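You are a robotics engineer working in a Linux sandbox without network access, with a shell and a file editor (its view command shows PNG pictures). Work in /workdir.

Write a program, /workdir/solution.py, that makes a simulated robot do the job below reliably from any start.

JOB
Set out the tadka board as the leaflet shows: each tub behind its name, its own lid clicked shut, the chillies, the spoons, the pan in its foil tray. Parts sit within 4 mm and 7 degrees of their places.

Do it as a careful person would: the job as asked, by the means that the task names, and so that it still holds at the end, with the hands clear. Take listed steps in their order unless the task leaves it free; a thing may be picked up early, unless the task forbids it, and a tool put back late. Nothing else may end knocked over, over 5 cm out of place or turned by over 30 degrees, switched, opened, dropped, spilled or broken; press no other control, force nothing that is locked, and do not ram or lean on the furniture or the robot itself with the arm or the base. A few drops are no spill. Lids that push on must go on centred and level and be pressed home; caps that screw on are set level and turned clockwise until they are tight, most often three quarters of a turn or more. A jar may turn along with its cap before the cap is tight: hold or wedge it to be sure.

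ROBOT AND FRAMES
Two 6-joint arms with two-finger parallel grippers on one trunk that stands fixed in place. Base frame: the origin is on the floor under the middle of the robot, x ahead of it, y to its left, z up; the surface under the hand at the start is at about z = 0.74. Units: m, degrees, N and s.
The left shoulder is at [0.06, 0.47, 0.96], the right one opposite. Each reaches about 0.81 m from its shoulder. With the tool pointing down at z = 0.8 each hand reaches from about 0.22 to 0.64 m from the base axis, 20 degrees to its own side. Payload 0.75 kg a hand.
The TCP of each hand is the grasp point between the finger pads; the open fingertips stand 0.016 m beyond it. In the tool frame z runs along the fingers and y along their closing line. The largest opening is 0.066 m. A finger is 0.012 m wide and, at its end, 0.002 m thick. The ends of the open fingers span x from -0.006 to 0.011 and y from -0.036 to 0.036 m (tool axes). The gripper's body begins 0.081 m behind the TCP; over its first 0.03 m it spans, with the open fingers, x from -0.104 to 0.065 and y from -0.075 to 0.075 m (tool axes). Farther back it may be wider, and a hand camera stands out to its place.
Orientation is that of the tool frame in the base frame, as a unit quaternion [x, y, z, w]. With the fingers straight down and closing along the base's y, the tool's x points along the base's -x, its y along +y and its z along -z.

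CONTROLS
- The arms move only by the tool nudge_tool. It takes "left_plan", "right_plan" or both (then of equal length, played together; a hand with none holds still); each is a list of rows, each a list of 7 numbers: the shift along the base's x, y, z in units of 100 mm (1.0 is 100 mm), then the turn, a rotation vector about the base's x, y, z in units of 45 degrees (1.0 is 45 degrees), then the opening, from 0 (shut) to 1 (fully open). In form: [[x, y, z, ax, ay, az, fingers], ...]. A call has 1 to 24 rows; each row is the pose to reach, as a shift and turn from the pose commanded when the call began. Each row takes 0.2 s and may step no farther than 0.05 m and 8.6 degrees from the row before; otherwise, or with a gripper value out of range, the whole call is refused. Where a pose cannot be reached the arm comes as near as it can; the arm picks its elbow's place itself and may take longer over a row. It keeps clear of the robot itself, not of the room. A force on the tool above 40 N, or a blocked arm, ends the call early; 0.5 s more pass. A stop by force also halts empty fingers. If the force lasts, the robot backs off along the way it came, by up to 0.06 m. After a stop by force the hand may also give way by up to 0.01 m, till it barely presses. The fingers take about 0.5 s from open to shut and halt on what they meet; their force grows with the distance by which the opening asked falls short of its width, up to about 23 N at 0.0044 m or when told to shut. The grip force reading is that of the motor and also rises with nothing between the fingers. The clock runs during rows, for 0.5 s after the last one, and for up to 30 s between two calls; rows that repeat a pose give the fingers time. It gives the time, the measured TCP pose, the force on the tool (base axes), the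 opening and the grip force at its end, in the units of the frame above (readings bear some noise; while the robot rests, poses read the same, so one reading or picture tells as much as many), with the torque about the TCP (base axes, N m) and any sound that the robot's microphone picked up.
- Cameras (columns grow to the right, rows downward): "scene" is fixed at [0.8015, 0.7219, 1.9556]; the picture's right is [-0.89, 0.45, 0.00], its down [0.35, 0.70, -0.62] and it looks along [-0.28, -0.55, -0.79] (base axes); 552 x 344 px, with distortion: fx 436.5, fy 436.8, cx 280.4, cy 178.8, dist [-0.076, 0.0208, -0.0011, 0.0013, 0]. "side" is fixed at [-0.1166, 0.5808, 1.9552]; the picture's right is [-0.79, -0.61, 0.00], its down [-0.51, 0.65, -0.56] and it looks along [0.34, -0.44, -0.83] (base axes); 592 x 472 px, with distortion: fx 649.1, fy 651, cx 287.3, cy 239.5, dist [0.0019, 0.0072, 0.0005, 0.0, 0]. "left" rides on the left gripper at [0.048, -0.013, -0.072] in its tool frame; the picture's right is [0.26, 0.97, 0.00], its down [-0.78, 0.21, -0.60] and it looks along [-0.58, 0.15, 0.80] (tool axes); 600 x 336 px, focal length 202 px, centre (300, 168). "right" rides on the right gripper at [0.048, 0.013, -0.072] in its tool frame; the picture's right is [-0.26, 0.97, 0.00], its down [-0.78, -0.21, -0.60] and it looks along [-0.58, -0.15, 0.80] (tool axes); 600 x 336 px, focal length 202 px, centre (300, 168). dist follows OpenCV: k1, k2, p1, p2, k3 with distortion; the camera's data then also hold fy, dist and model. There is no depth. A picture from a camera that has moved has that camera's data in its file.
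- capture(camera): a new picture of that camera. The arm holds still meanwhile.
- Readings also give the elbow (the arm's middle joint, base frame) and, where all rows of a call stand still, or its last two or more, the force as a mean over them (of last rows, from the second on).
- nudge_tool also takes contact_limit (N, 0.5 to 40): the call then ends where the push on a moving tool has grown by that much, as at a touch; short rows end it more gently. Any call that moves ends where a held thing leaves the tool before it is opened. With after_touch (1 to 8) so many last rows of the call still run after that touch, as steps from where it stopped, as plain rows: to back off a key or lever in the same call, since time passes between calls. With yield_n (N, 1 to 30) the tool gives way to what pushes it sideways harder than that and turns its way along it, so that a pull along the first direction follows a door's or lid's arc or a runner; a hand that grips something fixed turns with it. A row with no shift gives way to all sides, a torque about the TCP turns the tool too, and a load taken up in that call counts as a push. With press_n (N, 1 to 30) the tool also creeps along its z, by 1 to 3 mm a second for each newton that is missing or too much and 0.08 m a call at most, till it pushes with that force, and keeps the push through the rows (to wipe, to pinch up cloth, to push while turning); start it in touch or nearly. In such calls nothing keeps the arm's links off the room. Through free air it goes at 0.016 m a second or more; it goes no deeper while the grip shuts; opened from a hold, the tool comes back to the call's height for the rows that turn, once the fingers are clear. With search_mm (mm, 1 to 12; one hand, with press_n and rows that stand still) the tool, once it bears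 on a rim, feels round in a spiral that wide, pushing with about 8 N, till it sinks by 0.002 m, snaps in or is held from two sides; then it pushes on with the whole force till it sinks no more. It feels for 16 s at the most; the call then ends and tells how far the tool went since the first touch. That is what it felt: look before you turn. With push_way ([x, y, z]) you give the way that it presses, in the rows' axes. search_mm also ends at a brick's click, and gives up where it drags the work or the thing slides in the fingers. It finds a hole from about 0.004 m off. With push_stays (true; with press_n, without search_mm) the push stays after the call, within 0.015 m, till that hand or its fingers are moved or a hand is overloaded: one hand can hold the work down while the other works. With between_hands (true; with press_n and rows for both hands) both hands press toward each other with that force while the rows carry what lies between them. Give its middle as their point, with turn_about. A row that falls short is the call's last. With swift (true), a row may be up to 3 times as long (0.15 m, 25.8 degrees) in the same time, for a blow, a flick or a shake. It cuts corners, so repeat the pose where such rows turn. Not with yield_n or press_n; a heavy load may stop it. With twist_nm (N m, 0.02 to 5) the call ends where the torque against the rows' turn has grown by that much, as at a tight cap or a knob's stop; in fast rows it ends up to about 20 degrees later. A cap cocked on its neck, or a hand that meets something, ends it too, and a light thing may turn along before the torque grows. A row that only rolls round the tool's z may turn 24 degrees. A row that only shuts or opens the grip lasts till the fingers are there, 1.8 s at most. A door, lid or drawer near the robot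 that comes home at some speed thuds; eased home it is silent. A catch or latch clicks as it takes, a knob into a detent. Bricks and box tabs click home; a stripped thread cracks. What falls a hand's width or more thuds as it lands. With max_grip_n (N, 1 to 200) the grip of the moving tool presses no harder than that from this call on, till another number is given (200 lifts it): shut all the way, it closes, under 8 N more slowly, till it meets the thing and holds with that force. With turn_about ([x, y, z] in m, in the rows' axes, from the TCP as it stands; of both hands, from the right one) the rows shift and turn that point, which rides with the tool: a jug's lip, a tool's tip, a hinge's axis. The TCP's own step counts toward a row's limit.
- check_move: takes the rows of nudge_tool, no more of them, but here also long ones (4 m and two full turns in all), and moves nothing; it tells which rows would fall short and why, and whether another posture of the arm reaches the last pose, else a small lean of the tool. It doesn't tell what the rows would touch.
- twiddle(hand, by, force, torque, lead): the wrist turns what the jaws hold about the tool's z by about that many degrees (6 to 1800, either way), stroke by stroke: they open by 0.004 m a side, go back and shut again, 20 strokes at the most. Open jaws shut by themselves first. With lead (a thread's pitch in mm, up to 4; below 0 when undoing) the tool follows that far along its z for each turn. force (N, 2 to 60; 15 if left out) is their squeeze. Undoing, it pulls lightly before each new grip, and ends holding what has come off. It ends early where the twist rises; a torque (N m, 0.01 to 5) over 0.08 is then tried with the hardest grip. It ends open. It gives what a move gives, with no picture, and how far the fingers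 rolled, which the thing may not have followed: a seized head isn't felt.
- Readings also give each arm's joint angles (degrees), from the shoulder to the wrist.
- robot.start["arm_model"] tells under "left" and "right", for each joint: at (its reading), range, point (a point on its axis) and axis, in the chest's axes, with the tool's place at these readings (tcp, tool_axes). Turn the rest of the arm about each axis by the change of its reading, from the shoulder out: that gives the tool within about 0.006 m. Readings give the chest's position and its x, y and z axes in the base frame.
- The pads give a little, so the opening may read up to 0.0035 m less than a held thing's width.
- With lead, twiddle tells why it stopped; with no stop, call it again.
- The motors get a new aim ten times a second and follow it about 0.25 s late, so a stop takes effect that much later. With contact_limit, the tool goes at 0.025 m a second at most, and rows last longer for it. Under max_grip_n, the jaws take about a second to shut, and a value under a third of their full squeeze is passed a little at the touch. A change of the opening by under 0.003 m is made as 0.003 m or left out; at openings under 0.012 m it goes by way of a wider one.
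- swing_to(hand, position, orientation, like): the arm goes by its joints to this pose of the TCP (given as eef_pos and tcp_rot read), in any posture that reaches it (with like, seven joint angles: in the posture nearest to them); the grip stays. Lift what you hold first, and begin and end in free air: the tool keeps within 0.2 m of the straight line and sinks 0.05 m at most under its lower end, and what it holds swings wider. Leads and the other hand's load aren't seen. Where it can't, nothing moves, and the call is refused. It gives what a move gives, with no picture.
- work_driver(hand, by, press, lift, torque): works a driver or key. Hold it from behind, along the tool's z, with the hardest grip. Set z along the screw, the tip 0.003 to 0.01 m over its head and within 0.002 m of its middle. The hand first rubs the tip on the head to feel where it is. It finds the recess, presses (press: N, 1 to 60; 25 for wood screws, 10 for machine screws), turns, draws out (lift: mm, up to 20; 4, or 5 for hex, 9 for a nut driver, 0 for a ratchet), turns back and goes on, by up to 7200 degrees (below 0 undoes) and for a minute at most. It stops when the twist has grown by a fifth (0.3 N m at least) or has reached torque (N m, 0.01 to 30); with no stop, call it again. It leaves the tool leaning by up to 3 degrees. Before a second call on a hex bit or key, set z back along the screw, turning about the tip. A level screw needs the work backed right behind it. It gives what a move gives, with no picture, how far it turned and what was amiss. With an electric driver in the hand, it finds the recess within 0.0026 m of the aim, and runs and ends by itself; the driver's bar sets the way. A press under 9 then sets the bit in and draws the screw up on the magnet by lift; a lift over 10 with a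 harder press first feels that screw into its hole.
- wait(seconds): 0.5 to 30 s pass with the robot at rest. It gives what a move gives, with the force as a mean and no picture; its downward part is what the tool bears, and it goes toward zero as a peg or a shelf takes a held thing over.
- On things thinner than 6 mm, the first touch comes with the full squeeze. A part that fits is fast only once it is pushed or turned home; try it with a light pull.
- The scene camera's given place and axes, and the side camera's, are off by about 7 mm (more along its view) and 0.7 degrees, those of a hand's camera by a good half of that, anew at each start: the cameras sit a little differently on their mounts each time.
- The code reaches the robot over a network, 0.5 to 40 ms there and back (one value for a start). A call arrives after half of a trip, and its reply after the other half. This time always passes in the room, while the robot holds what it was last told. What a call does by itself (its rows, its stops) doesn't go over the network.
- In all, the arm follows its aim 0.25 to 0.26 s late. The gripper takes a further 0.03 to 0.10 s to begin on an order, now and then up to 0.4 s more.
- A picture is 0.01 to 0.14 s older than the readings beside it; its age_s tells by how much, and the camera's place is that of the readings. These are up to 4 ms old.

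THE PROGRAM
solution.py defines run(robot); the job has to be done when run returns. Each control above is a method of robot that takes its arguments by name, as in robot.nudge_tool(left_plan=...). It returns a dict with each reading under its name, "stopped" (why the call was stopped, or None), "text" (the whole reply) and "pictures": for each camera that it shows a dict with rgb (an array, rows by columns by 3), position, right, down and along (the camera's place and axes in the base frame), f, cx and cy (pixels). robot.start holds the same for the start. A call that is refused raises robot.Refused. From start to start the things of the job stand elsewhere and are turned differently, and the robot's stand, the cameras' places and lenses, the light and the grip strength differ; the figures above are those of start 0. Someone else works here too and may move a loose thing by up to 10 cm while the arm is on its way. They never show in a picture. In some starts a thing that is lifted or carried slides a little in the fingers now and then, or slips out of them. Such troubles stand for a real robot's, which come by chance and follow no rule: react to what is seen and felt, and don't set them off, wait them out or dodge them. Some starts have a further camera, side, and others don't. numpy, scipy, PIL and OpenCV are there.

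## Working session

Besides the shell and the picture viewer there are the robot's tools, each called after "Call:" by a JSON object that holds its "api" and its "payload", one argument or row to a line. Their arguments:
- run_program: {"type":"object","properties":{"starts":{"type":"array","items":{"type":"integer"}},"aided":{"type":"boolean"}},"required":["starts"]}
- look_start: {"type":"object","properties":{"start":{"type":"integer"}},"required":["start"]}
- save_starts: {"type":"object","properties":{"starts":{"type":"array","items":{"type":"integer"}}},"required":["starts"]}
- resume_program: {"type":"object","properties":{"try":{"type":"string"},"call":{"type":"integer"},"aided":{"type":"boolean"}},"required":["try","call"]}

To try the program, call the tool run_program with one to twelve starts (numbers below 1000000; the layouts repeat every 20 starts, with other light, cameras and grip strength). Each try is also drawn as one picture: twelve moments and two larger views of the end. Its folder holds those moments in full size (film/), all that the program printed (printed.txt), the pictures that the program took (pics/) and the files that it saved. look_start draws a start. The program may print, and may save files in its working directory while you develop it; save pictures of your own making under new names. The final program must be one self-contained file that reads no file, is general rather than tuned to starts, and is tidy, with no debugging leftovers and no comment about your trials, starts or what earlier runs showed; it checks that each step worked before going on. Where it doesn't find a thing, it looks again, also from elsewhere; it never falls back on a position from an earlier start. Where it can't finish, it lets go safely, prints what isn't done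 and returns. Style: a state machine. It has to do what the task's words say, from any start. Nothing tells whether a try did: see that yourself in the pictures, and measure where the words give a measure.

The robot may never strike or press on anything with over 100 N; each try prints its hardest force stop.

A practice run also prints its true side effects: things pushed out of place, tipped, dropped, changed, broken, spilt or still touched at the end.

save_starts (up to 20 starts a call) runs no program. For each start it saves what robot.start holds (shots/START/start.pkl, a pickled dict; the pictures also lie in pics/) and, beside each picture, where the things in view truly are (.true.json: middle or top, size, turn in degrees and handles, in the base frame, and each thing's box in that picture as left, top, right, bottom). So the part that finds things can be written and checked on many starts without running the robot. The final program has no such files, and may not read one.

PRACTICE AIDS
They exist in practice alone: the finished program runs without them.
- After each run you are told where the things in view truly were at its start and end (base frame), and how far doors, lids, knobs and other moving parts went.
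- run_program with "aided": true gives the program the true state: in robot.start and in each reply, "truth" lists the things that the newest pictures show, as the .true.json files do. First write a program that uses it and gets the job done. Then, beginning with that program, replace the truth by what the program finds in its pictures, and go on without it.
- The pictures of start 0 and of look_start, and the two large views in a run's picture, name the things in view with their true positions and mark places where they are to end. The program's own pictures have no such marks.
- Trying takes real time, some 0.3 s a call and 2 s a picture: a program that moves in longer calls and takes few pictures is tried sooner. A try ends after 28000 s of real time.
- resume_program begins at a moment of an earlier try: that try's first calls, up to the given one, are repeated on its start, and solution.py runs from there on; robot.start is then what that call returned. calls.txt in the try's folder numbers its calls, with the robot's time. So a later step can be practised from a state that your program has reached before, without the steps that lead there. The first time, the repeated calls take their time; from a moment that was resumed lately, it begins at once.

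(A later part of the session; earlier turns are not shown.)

```bash
cd /workdir; dev/part.sh 074_start66 chilli 150 | grep -v "held p" | head -42; echo ======; dev/part.sh 074_start52 chilli 150 | grep -v "held p" | head -34
```

```text
PLAN left chilli #434 t614
 left head -99->-1 lean 30 off 0mm 0d cpu 0.3
 refit left chilli p91 ok 0.93/43 change r[ 0. -0. -0.2] s[ 0.1 -0.5 -0.6] 
GRASP left chilli #438 t624
 w 18.0 g 5.9
 lower [0. 0.] -> -0.7 r[0.2 0.2 0.1] s[-0.8 0.1 -2.2] [-1.7, 0.7, 2.0]
 loosen 100.0
 refit left chilli p95 FAIL ... change r[0. 0. 0.] s[0. 0. 0.] miss r[0. 0. 0.] s[-0. -0. 0.] 
 LOST left chilli
FIND left chilli #456 t649
 search left chilli [552. 240. 750.] tilt 2
 missing [] cpu 3
PLAN middle chilli #463 t662
 left head -91->4 lean 20 off 0mm 0d cpu 0.4
 refit middle chilli p99 FAIL change r[0. 0. 0.] s[0. 0. 0.] 
 LOST middle chilli
FIND middle chilli #465 t666
 search middle chilli [605. 241. 750.] tilt 4
 missing [] cpu 3
PLAN right chilli #472 t681
 left head -57->28 lean 20 off 0mm 0d cpu 0.3
 refit right chilli p103 FAIL change r[0. 0. 0.] s[0. 0. 0.] 
 LOST right chilli
FIND right chilli #474 t685
 refit right chilli p106 FAIL change r[0. 0. 0.] s[0. 0. 0.] miss r[0. 0. 0.] s[ 0. -0. 0.] 
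 search right chilli None 
 missing ['right chilli'] cpu 2
FIND right chilli #480 t696
 search right chilli [ 788. -496. 746.] tilt 0
 missing [] cpu 5
PLAN left chilli #526 t784
 left head -90->4 lean 9 off 0mm 0d cpu 0.5
 refit left chilli p127 ok 0.92/53 change r[ 0. -0. -0.3] s[ 1.8 2.2 -0.6] 
GRASP left chilli #530 t799
 w 18.6 g 3.3
 lower [0. 0.] -> 0.7 r[-0.2 -0. -0.1] s[ 0.7 -0.6 -0.8] [-3.3, 3.2, 1.6]
 refit left chilli p131 ok ... change r[-12.3 -0.2 -0.3] s[ 1.4 -1.1 -3.7] miss r[ -0.7 -12.3 -0.3] s[ 1.2 1.4 -3.7] 
PLAN left chilli #551 t829
 !! Setback no grasp will do
RECOVER left chilli #551 t829
PLAN middle chilli #554 t838
 left head -58->28 lean 22 off 0mm 0d cpu 0.3
======
PLAN left chilli #413 t564
 left head -90->-1 lean 10 off 0mm 0d cpu 0.4
 refit left chilli p87 ok 0.94/52 change r[ 0. -0. -0.4] s[-0.7 0.6 -0.1] 
GRASP left chilli #416 t572
 w 18.4 g 3.8
 lower [0. 0.] -> 1.3 r[0.1 0.1 0.2] s[-0.5 0.2 -0.2] [0.3, -0.5, 0.2]
 refit left chilli p91 ok ... change r[-7.9 1.6 0.4] s[-0.7 -0.4 -3. ] miss r[-1.5 -7.9 0.4] s[ 0.4 -0.7 -3. ] 
PLAN left chilli #437 t599
 left head -0->-1 lean 8neg off 0mm 0d cpu 0.2
 refit left chilli p92 ok 0.79/57 change r[ 0. 0. -0.7] s[-0.9 -0.5 -0.1] miss r[-1.5 -7.9 -0.3] s[ 0.9 -1.5 -3.1] 
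GRASP left chilli #439 t601
 !! Setback the fingers did not get round it
RECOVER left chilli #441 t606
PLAN middle chilli #444 t609
 left head -57->23 lean 20 off 0mm 0d cpu 0.3
 refit middle chilli p93 ok 0.88/50 change r[ 0. 0. -0.3] s[-0.6 0.2 -0.3] 
GRASP middle chilli #446 t612
 w 17.9 g 5.4
 lower [0. 0.] -> -0.6 r[0.4 0.3 0.1] s[-0.6 0.9 -2.1] [-1.0, 0.9, 0.5]
 refit middle chilli p97 ok ... change r[-9. -0.7 2. ] s[ 1.5 0.2 -3.7] miss r[ 0.8 -8.9 2. ] s[-0.2 1.5 -3.7] 
PLAN middle chilli #464 t633
 LOST middle chilli
 !! Setback no grasp will do
RECOVER middle chilli #464 t633
FIND middle chilli #467 t638
 search middle chilli [468. 239. 766.] tilt 5
 missing [] cpu 2
PLAN right chilli #473 t646
 left head -98->-0 lean 30 off 0mm 0d cpu 0.3
 refit right chilli p101 ok 0.93/30 change r[ 0. 0. -2.3] s[-0.2 -0.4 -0.6] 
 LOST middle chilli
FIND middle chilli #475 t650
 search middle chilli [480. 254. 750.] tilt 3
 missing [] cpu 2
```

```bash
cd /workdir/dev; cat > moves.py <<'E'
"""moves.py RUN [names]: when things truly moved while not being the current part"""
from util import *
run=sys.argv[1]; L=pickle.load(open(glob.glob(f'/workdir/runs/{run}*/log.pkl')[0],'rb'))
import re
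heads=[(int(m.group(3)),m.group(1),m.group(2).strip()) for l in open(glob.glob(f'/workdir/runs/{run}*/log.txt')[0]) if (m:=re.match(r'([A-Z_]+) (.*?)#(\d+)',l))]
last={}; n=0
for i,(nm,k,r) in enumerate(L):
    h=([x for x in heads if x[0]<i] or [(0,'','')])[-1]; out=[]
    for t in r.get('truth') or []:
        key=t['name']; c=np.array(t['centre'])*1000
        if 'chilli' in key: continue
        if key in last:
            c0,y0,t0=last[key]; d=norm(c-c0); dy=wrap((t['yaw']-y0)*DEG)/DEG
            own=h[2] and set(h[2].split())<=set(key.split())|{'tray'} or (h[1]=='BRING_BOARD' and 'board' in key)
            if (d>4 or abs(dy)>4) and not own: out.append(f"{key.split()[0 if 'spoon' in key or 'tub' in key else -1]} {d:.0f}mm {dy:.0f}d")
            if not (d>4 or abs(dy)>4 or own): continue
        last[key]=(c,t['yaw'],t['tilt'])
    if out and n<int(sys.argv[2] if len(sys.argv)>2 else 14): n+=1; print(i,h[1],h[2],'|',', '.join(out[:4]),f'+{len(out)-4}' if len(out)>4 else '')
E
for s in 66 55 61 47 49 52 70; do echo == $s; python3 moves.py 074_start$s 9; done
```

```text
== 66
454 SET_DOWN left chilli | board 18mm 5d, ghee 25mm 6d, hing 19mm 5d, cumin 16mm 6d +4
455 CHECK left chilli | ghee 5mm 0d, lid 5mm 0d 
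1343 COAX foil tray | cumin 4mm 0d 
1369 COAX foil tray | small 4mm 0d 
1411 GRASP foil tray | garlic 5mm 0d 
1415 GRASP foil tray | turmeric 4mm 0d 
== 55
349 SET_DOWN yellow lid | ghee 1mm 7d 
651 GRASP medium spoon | small 9mm -1d, tray 11mm -1d, pan 9mm -1d 
652 CARRY medium spoon | small 307mm 1d, tray 313mm 1d, pan 315mm 1d 
654 SET_DOWN medium spoon | small 4mm -2d, pan 4mm -2d 
729 CARRY medium spoon | small 30mm 10d, tray 11mm 8d, pan 14mm 12d 
730 RECOVER medium spoon | small 140mm -9d, tray 148mm -8d, pan 166mm -8d 
731 RECOVER medium spoon | small 86mm 10d, tray 64mm 11d, pan 49mm 11d 
800 APPROACH large spoon | medium 96mm -10d, small 89mm -15d, tray 105mm -19d, pan 147mm -18d 
802 FIND large spoon | medium 27mm -18d, small 24mm -13d, tray 41mm -18d, pan 98mm -22d 
== 61
331 SET_DOWN black lid | mustard 2mm -4d 
455 SET_DOWN black lid | mustard 2mm -7d 
600 SET_DOWN blue lid | turmeric 1mm 4d 
728 GRASP medium spoon | small 5mm 0d, tray 4mm 0d 
729 CARRY medium spoon | large 9mm -2d, small 13mm -2d, tray 15mm -2d, pan 13mm -3d 
893 SET_DOWN foil tray | board 7mm 0d, ghee 7mm 0d, hing 8mm 0d, cumin 7mm 0d +7
== 47
530 SET_DOWN right chilli | board 23mm 4d, ghee 26mm 4d, hing 24mm 4d, cumin 22mm 3d +4
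538 GRASP medium spoon | large 6mm -1d, small 7mm -1d, tray 7mm -1d, pan 7mm -1d 
539 CARRY medium spoon | large 141mm -11d, small 20mm -3d, tray 17mm 0d, pan 19mm -1d 
540 FIND medium spoon | large 15mm 4d 
618 FIND large spoon | medium 5mm 0d 
680 GRASP foil tray | pan 5mm 3d 
738 SET_DOWN foil tray | board 8mm 0d, ghee 7mm 0d, hing 7mm 0d, cumin 8mm 0d +6
== 49
== 52
== 70
279 SET_DOWN yellow lid | ghee 1mm -5d 
```

```bash
cd /workdir/dev; python3 calls.py 074_start47 527 539 board medium | cut -c1-190; ./part.sh 074_start47 "medium spoon" | head -8;  python3 calls.py 074_start55 647 652 medium | cut -c1-190; ./part.sh 074_start55 "medium spoon" | head -5; python3 calls.py 074_start66 451 455 board| cut -c1-190
```

```text
527 capture
528 l 3 d [ -3.1   3.7 -12.3] pos [471.   50.  788.4] F [0.4, 0.5, 1.2] w 18.1 g 5.4 [439.  25. 771.] -89.0 0 [550. 395. 811.] -88.0 2  
529 l 2 d [0. 0. 0.] pos [470.8  50.  788. ] F [1.0, -0.2, 5.7] w 19.5 g 0.1 [439.  25. 771.] -89.0 0 [550. 395. 811.] -88.0 2  
530 l 4 d [-24.9  -0.2  53.1] pos [444.   52.5 826.3] F [2.8, -4.0, -1.0] w 36.1 g 0.1 [420.  38. 771.] -85.0 0 [550. 395. 811.] -88.0 2  
531 l 1 d [0. 0. 0.] pos [442.3  53.3 824.9] F [0.9, -2.8, -2.0] w 65.9 g 0.1 [420.  38. 771.] -85.0 0 [550. 395. 811.] -88.0 2  
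532 capture
533 l 12 d [ 78.8 339.5  32.3] pos [521.4 388.  863.9] F [4.5, -0.9, -1.7] w 65.9 g 0.0 [420.  38. 771.] -85.0 0 [550. 395. 811.] -88.0 2  
534 capture
535 l 1 d [0. 0. 0.] pos [521.5 388.9 864.6] F [2.0, 0.3, -1.8] w 18.1 g 0.3 [420.  38. 771.] -85.0 0 [550. 395. 811.] -88.0 2  
536 l 7 d [ 25.2   1.3 -54.9] pos [543.6 390.6 816.6] F [-3.0, -0.1, 1.3] w 18.1 g 0.1 [420.  38. 771.] -85.0 0 [550. 395. 811.] -88.0 2  
537 l 2 d [0. 0. 0.] pos [543.8 390.7 816.1] F [-8.3, 1.3, 2.0] w 10.4 g 33.1 [420.  38. 771.] -85.0 0 [551. 396. 812.] -89.0 2  
538 l 3 d [ 1.  -1.6 31.3] pos [539.5 392.1 824. ] F [2.1, 0.1, -12.3] w 10.5 g 33.6 [420.  38. 771.] -85.0 0 [548. 398. 819.] -89.0 2  
539 l 23 d [ -28.1 -276.4   28.5] pos [538.2 393.3 922.2] F [0.7, 0.4, -2.5] w 0.0 g 26.3 [420.  38. 771.] -85.0 0 [567. 395. 812.] -91.0 6 stopped in row 6 (left hand): the held t 
PLAN medium spoon #532 t815
 left head 1->6 lean 28 off 0mm 0d cpu 0.3
 refit medium spoon p138 ok 0.96/108 change r[-0.4 0.3 0.2] s[0.1 0.2 0.1] 
GRASP medium spoon #534 t819
 w 10.5 g 33.6
RECOVER medium spoon #539 t828
 LOST medium spoon
FIND medium spoon #539 t828
647 l 1 d [0. 0. 0.] pos [536.7 393.2 855.4] F [1.6, 0.3, -1.4] w 19.8 g 0.1 [571. 388. 811.] -92.0 2  
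648 l 6 d [ 33.6  -0.9 -45.9] pos [567.5 391.4 815.2] F [-3.4, 0.1, 0.8] w 19.8 g 0.0 [571. 388. 811.] -92.0 2  
649 l 1 d [-5.8 -0.4 -1.6] pos [566.  392.4 813.4] F [1.9, -0.2, -0.3] w 19.8 g 0.0 [571. 388. 811.] -92.0 2  
650 l 2 d [0. 0. 0.] pos [565.6 392.  813.1] F [0.4, 0.1, 1.8] w 10.5 g 33.1 [571. 389. 811.] -92.0 2  
651 l 3 d [ 6.8 -1.3 36.7] pos [563.7 392.7 824.2] F [0.9, 0.9, -13.0] w 10.5 g 33.3 [569. 390. 822.] -93.0 3  
652 l 24 d [ -38.4 -312.1   25.3] pos [537.1  83.  877.3] F [0.1, 1.4, 3.0] w 10.3 g 32.4 [545.  83. 876.] -90.0 1  
PLAN medium spoon #643 t983
 left head -3->0 lean 28 off 0mm 0d cpu 0.2
 refit medium spoon p167 ok 0.94/109 change r[-0.1 0.3 0. ] s[-0.2 0.4 0.3] 
GRASP medium spoon #646 t992
 w 10.5 g 33.3
451 capture
452 l 1 d [ -2.9  -0.3 -16.1] pos [457.5 119.7 785.7] F [-1.7, 0.7, 2.0] w 18.0 g 5.8 [419.  -1. 771.] -91.0 0  
453 l 2 d [0. 0. 0.] pos [457.8 120.1 785.9] F [0.5, 1.5, 6.0] w 20.1 g 0.1 [419.  -2. 771.] -91.0 0  
454 l 4 d [-26.7  -1.5  50.5] pos [429.6 117.5 822.6] F [3.0, -2.3, -2.6] w 36.0 g 0.0 [404.   9. 772.] -86.0 0  
455 l 1 d [0. 0. 0.] pos [429.8 117.8 824.8] F [1.9, -2.6, -2.3] w 66.0 g 0.0 [404.   9. 771.] -86.0 0  
```

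```bash
cd /workdir/dev
cat > /tmp/t.py <<'E'
import sys; sys.path.insert(0,'/workdir/dev')
from util import *
import re
for s in (66,74,55,70,49,61,47,52):
    run=f'074_start{s}'; L=pickle.load(open(f'/workdir/runs/{run}/log.pkl','rb')); T=open(f'/workdir/runs/{run}/log.txt').read()
    for m in list(re.finditer(r'lean (\S+) off[^\n]*\nAPPROACH[^\n]*\n(?:  [^\n]*\n)*GRASP (\w+) spoon #(\d+)[^\n]*\n(?:  [^\n]*\n)*CARRY \w+ spoon #(\d+)',T))[:4]:
        i=int(m.group(4)); nm=m.group(2); h='left' if L[i][1].get('left_plan') is not None else 'right'
        a,b,c=(L[j][2] for j in (i-2,i-1,i)); ta,tb,tc=(truth_of(r,nm) for r in (a,b,c)); f=truth_of(c,'foil')
        if not ta or ta['tilt']>30: continue
        print(s,nm[:3],m.group(1),'tilt',ta['tilt'],tb['tilt'],tc['tilt'],'yaw',ta['yaw'],tb['yaw'],tc['yaw'],'F',a[h+'_contact_force'],b[h+'_contact_force'],c[h+'_contact_force'],'rise',round((c[h+'_eef_pos'][2]-b[h+'_eef_pos'][2])*1000),round((tc['centre'][2]-tb['centre'][2])*1000),'w %.1f'%(c[h+'_gripper_width']*1000),'shift',((np.array(tb['centre'])-ta['centre'])*1000).round()[:2])
E
python3 /tmp/t.py
```

```text
66 med 36 tilt 2 2 1 yaw -90.0 -90.0 -90.0 F [-4.9, 1.1, 0.9] [-7.1, 1.4, 2.5] [-0.7, -0.5, -2.5] rise 13 14 w 10.2 shift [0. 0.]
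66 sma 36 tilt 0 0 1 yaw -90.0 -91.0 -90.0 F [2.8, -0.9, -0.6] [1.3, -0.3, 1.1] [1.1, 0.1, -2.7] rise 16 16 w 10.2 shift [ 0. -2.]
66 lar 35 tilt 2 2 1 yaw -90.0 -90.0 -90.0 F [4.6, -1.6, -1.9] [5.0, -2.4, 0.6] [0.4, -0.4, -2.3] rise 16 16 w 10.2 shift [0. 0.]
74 med 53 tilt 2 2 1 yaw -84.0 -84.0 -84.0 F [3.2, -0.6, -1.9] [4.0, 0.2, 0.0] [3.9, -0.4, -2.7] rise 17 17 w 10.1 shift [-1.  0.]
74 sma 55 tilt 2 2 2 yaw -84.0 -87.0 -89.0 F [-3.8, 0.8, 2.7] [-0.6, 1.1, 1.7] [3.1, -1.5, -7.7] rise 10 10 w 6.4 shift [-2.  2.]
74 lar 55 tilt 4 3 3 yaw -91.0 -91.0 -91.0 F [-3.0, 1.2, 1.5] [-6.5, 2.1, 2.6] [5.6, -2.1, -3.4] rise 17 17 w 10.1 shift [ 0. -1.]
74 sma 57 tilt 2 2 1 yaw -90.0 -90.0 -90.0 F [-2.7, 1.7, 1.2] [-3.2, 0.8, 0.7] [0.0, 0.3, -2.7] rise 15 16 w 10.4 shift [1. 0.]
55 med 28 tilt 2 2 3 yaw -92.0 -92.0 -93.0 F [1.9, -0.2, -0.3] [0.4, 0.1, 1.8] [0.9, 0.9, -13.0] rise 11 11 w 10.5 shift [0. 1.]
70 med 35 tilt 2 2 1 yaw -87.0 -87.0 -87.0 F [-6.3, 2.1, 1.4] [-6.3, 2.8, 3.0] [4.0, 0.0, -3.7] rise 16 16 w 10.5 shift [0. 0.]
70 sma 54 tilt 0 1 1 yaw -87.0 -87.0 -87.0 F [-4.0, 2.2, 2.4] [-4.9, 1.4, 3.9] [5.9, -2.2, -3.4] rise 18 18 w 10.2 shift [ 1. -1.]
70 lar 43 tilt 2 2 0 yaw -87.0 -87.0 -87.0 F [-5.5, 3.4, 2.0] [-1.8, 1.2, 2.2] [4.5, -2.4, -2.3] rise 15 15 w 10.2 shift [0. 0.]
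49 sma 36 tilt 0 0 1 yaw -94.0 -94.0 -93.0 F [3.1, -1.9, -0.9] [5.3, -1.5, 1.2] [0.7, 0.0, -2.1] rise 19 19 w 10.2 shift [0. 1.]
49 lar 35 tilt 2 2 2 yaw -94.0 -94.0 -93.0 F [-1.1, 1.0, 0.8] [-5.9, 3.1, 3.3] [1.9, 0.3, -3.4] rise 15 14 w 9.9 shift [ 0. -1.]
49 med 35 tilt 2 2 1 yaw -94.0 -94.0 -94.0 F [-3.9, 0.8, 0.9] [-5.4, 0.9, 2.2] [0.2, -0.2, -3.1] rise 19 20 w 10.2 shift [0. 0.]
61 med 28 tilt 2 2 2 yaw -92.0 -92.0 -92.0 F [-5.7, 0.4, 1.9] [-9.5, 0.8, 2.5] [1.0, -0.1, -12.4] rise 4 4 w 10.6 shift [ 1. -2.]
61 sma 54 tilt 2 2 2 yaw -94.0 -94.0 -94.0 F [-2.8, 0.1, 1.9] [-5.4, 0.8, 3.2] [3.7, -1.4, -3.1] rise 20 21 w 10.2 shift [0. 0.]
61 lar 36 tilt 5 5 5 yaw -94.0 -94.0 -94.0 F [0.3, -0.4, 1.1] [-0.1, 1.3, 4.0] [-0.8, -0.3, -2.3] rise 19 18 w 10.2 shift [0. 0.]
61 med 37 tilt 5 5 5 yaw -94.0 -94.0 -94.0 F [-4.4, 0.6, 1.4] [-6.5, 1.1, 3.0] [-0.8, -0.1, -3.0] rise 19 18 w 9.6 shift [0. 0.]
47 med 28 tilt 2 2 2 yaw -88.0 -89.0 -89.0 F [-3.0, -0.1, 1.3] [-8.3, 1.3, 2.0] [2.1, 0.1, -12.3] rise 8 7 w 10.5 shift [1. 1.]
47 sma 53 tilt 1 1 1 yaw -92.0 -91.0 -92.0 F [2.7, -0.3, -2.5] [2.9, -0.8, -0.7] [2.6, -1.5, -2.6] rise 21 21 w 10.4 shift [-1.  1.]
47 med 54 tilt 6 5 5 yaw -91.0 -92.0 -92.0 F [-2.8, 0.0, 2.1] [-6.8, 0.9, 3.5] [4.1, -1.3, -4.7] rise 17 16 w 10.1 shift [0. 1.]
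52 med 35 tilt 2 2 0 yaw -90.0 -90.0 -90.0 F [-4.5, 0.2, 1.7] [-5.8, -0.4, 2.1] [0.0, 0.7, -3.4] rise 17 17 w 10.1 shift [ 0. -2.]
52 sma 54 tilt 0 0 0 yaw -90.0 -90.0 -90.0 F [-3.5, 0.7, 0.8] [-2.9, 0.4, 2.3] [4.0, 0.3, -3.3] rise 14 14 w 9.9 shift [ 0. -1.]
52 lar 35 tilt 2 2 2 yaw -90.0 -90.0 -90.0 F [5.6, -2.0, -2.1] [6.0, -1.9, 0.4] [2.5, -1.2, -2.0] rise 21 21 w 10.1 shift [0. 0.]
```

```bash
cd /workdir; wc -l src/*.py; ls dev exp | head -120
```

```text
   186 src/10_geometry.py
   362 src/20_vision.py
    72 src/24_gripper.py
    43 src/25_board.py
   412 src/26_things.py
   364 src/30_arm.py
    98 src/40_find.py
   140 src/45_scene.py
   140 src/50_plan.py
    82 src/55_drag.py
   499 src/60_job.py
  2398 total
dev:
__pycache__
b1.py
b_chilli.py
ba.pkl
ba_board.py
build.py
calls.py
e1.py
e2.py
ed.py
err1.pkl
err1.py
err2.py
f1.py
f10.py
f11.py
f2.py
f3.py
f4.py
f5.py
f6.py
f7.py
f8.py
f9.py
fo1.py
fo10.py
fo11.py
fo12.py
fo13.py
fo14.py
fo15.py
fo16.py
fo2.py
fo20.py
fo21.py
fo22.py
fo3.py
fo4.py
fo5.py
fo6.py
fo7.py
fo8.py
fo9.py
fric.py
fric2.py
g1.py
g10.py
g2.py
g3.py
g4.py
g5.py
g6.py
g7.py
g8.py
g9.py
grip1.py
grip2.py
grip3.py
grip4.py
grip5.py
h1.py
harness.py
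k.py
l1.py
l2.py
l3.py
l4.py
l5.py
lg.sh
lib.py
moves.py
n1.py
n2.npy
n2.py
n3.py
n4.py
n5.py
n6.py
p1.py
p2.py
p3.py
p4.py
p5.py
p6.py
p7.py
p8.py
p9.py
part.sh
plot.py
q1.py
q2.py
q3.py
recal.py
replay.py
resume.py
rp1.py
sh2.py
sh3.py
sh4.py
sh5.py
shape1.py
st.py
st2.py
sv1.py
trace.py
util.py

exp:
cal1.py
close1.py
common.py
m1.py
m2.py
res.py
res_015.py
res_056.py
res_066.py
stair.py
survey1.py
```

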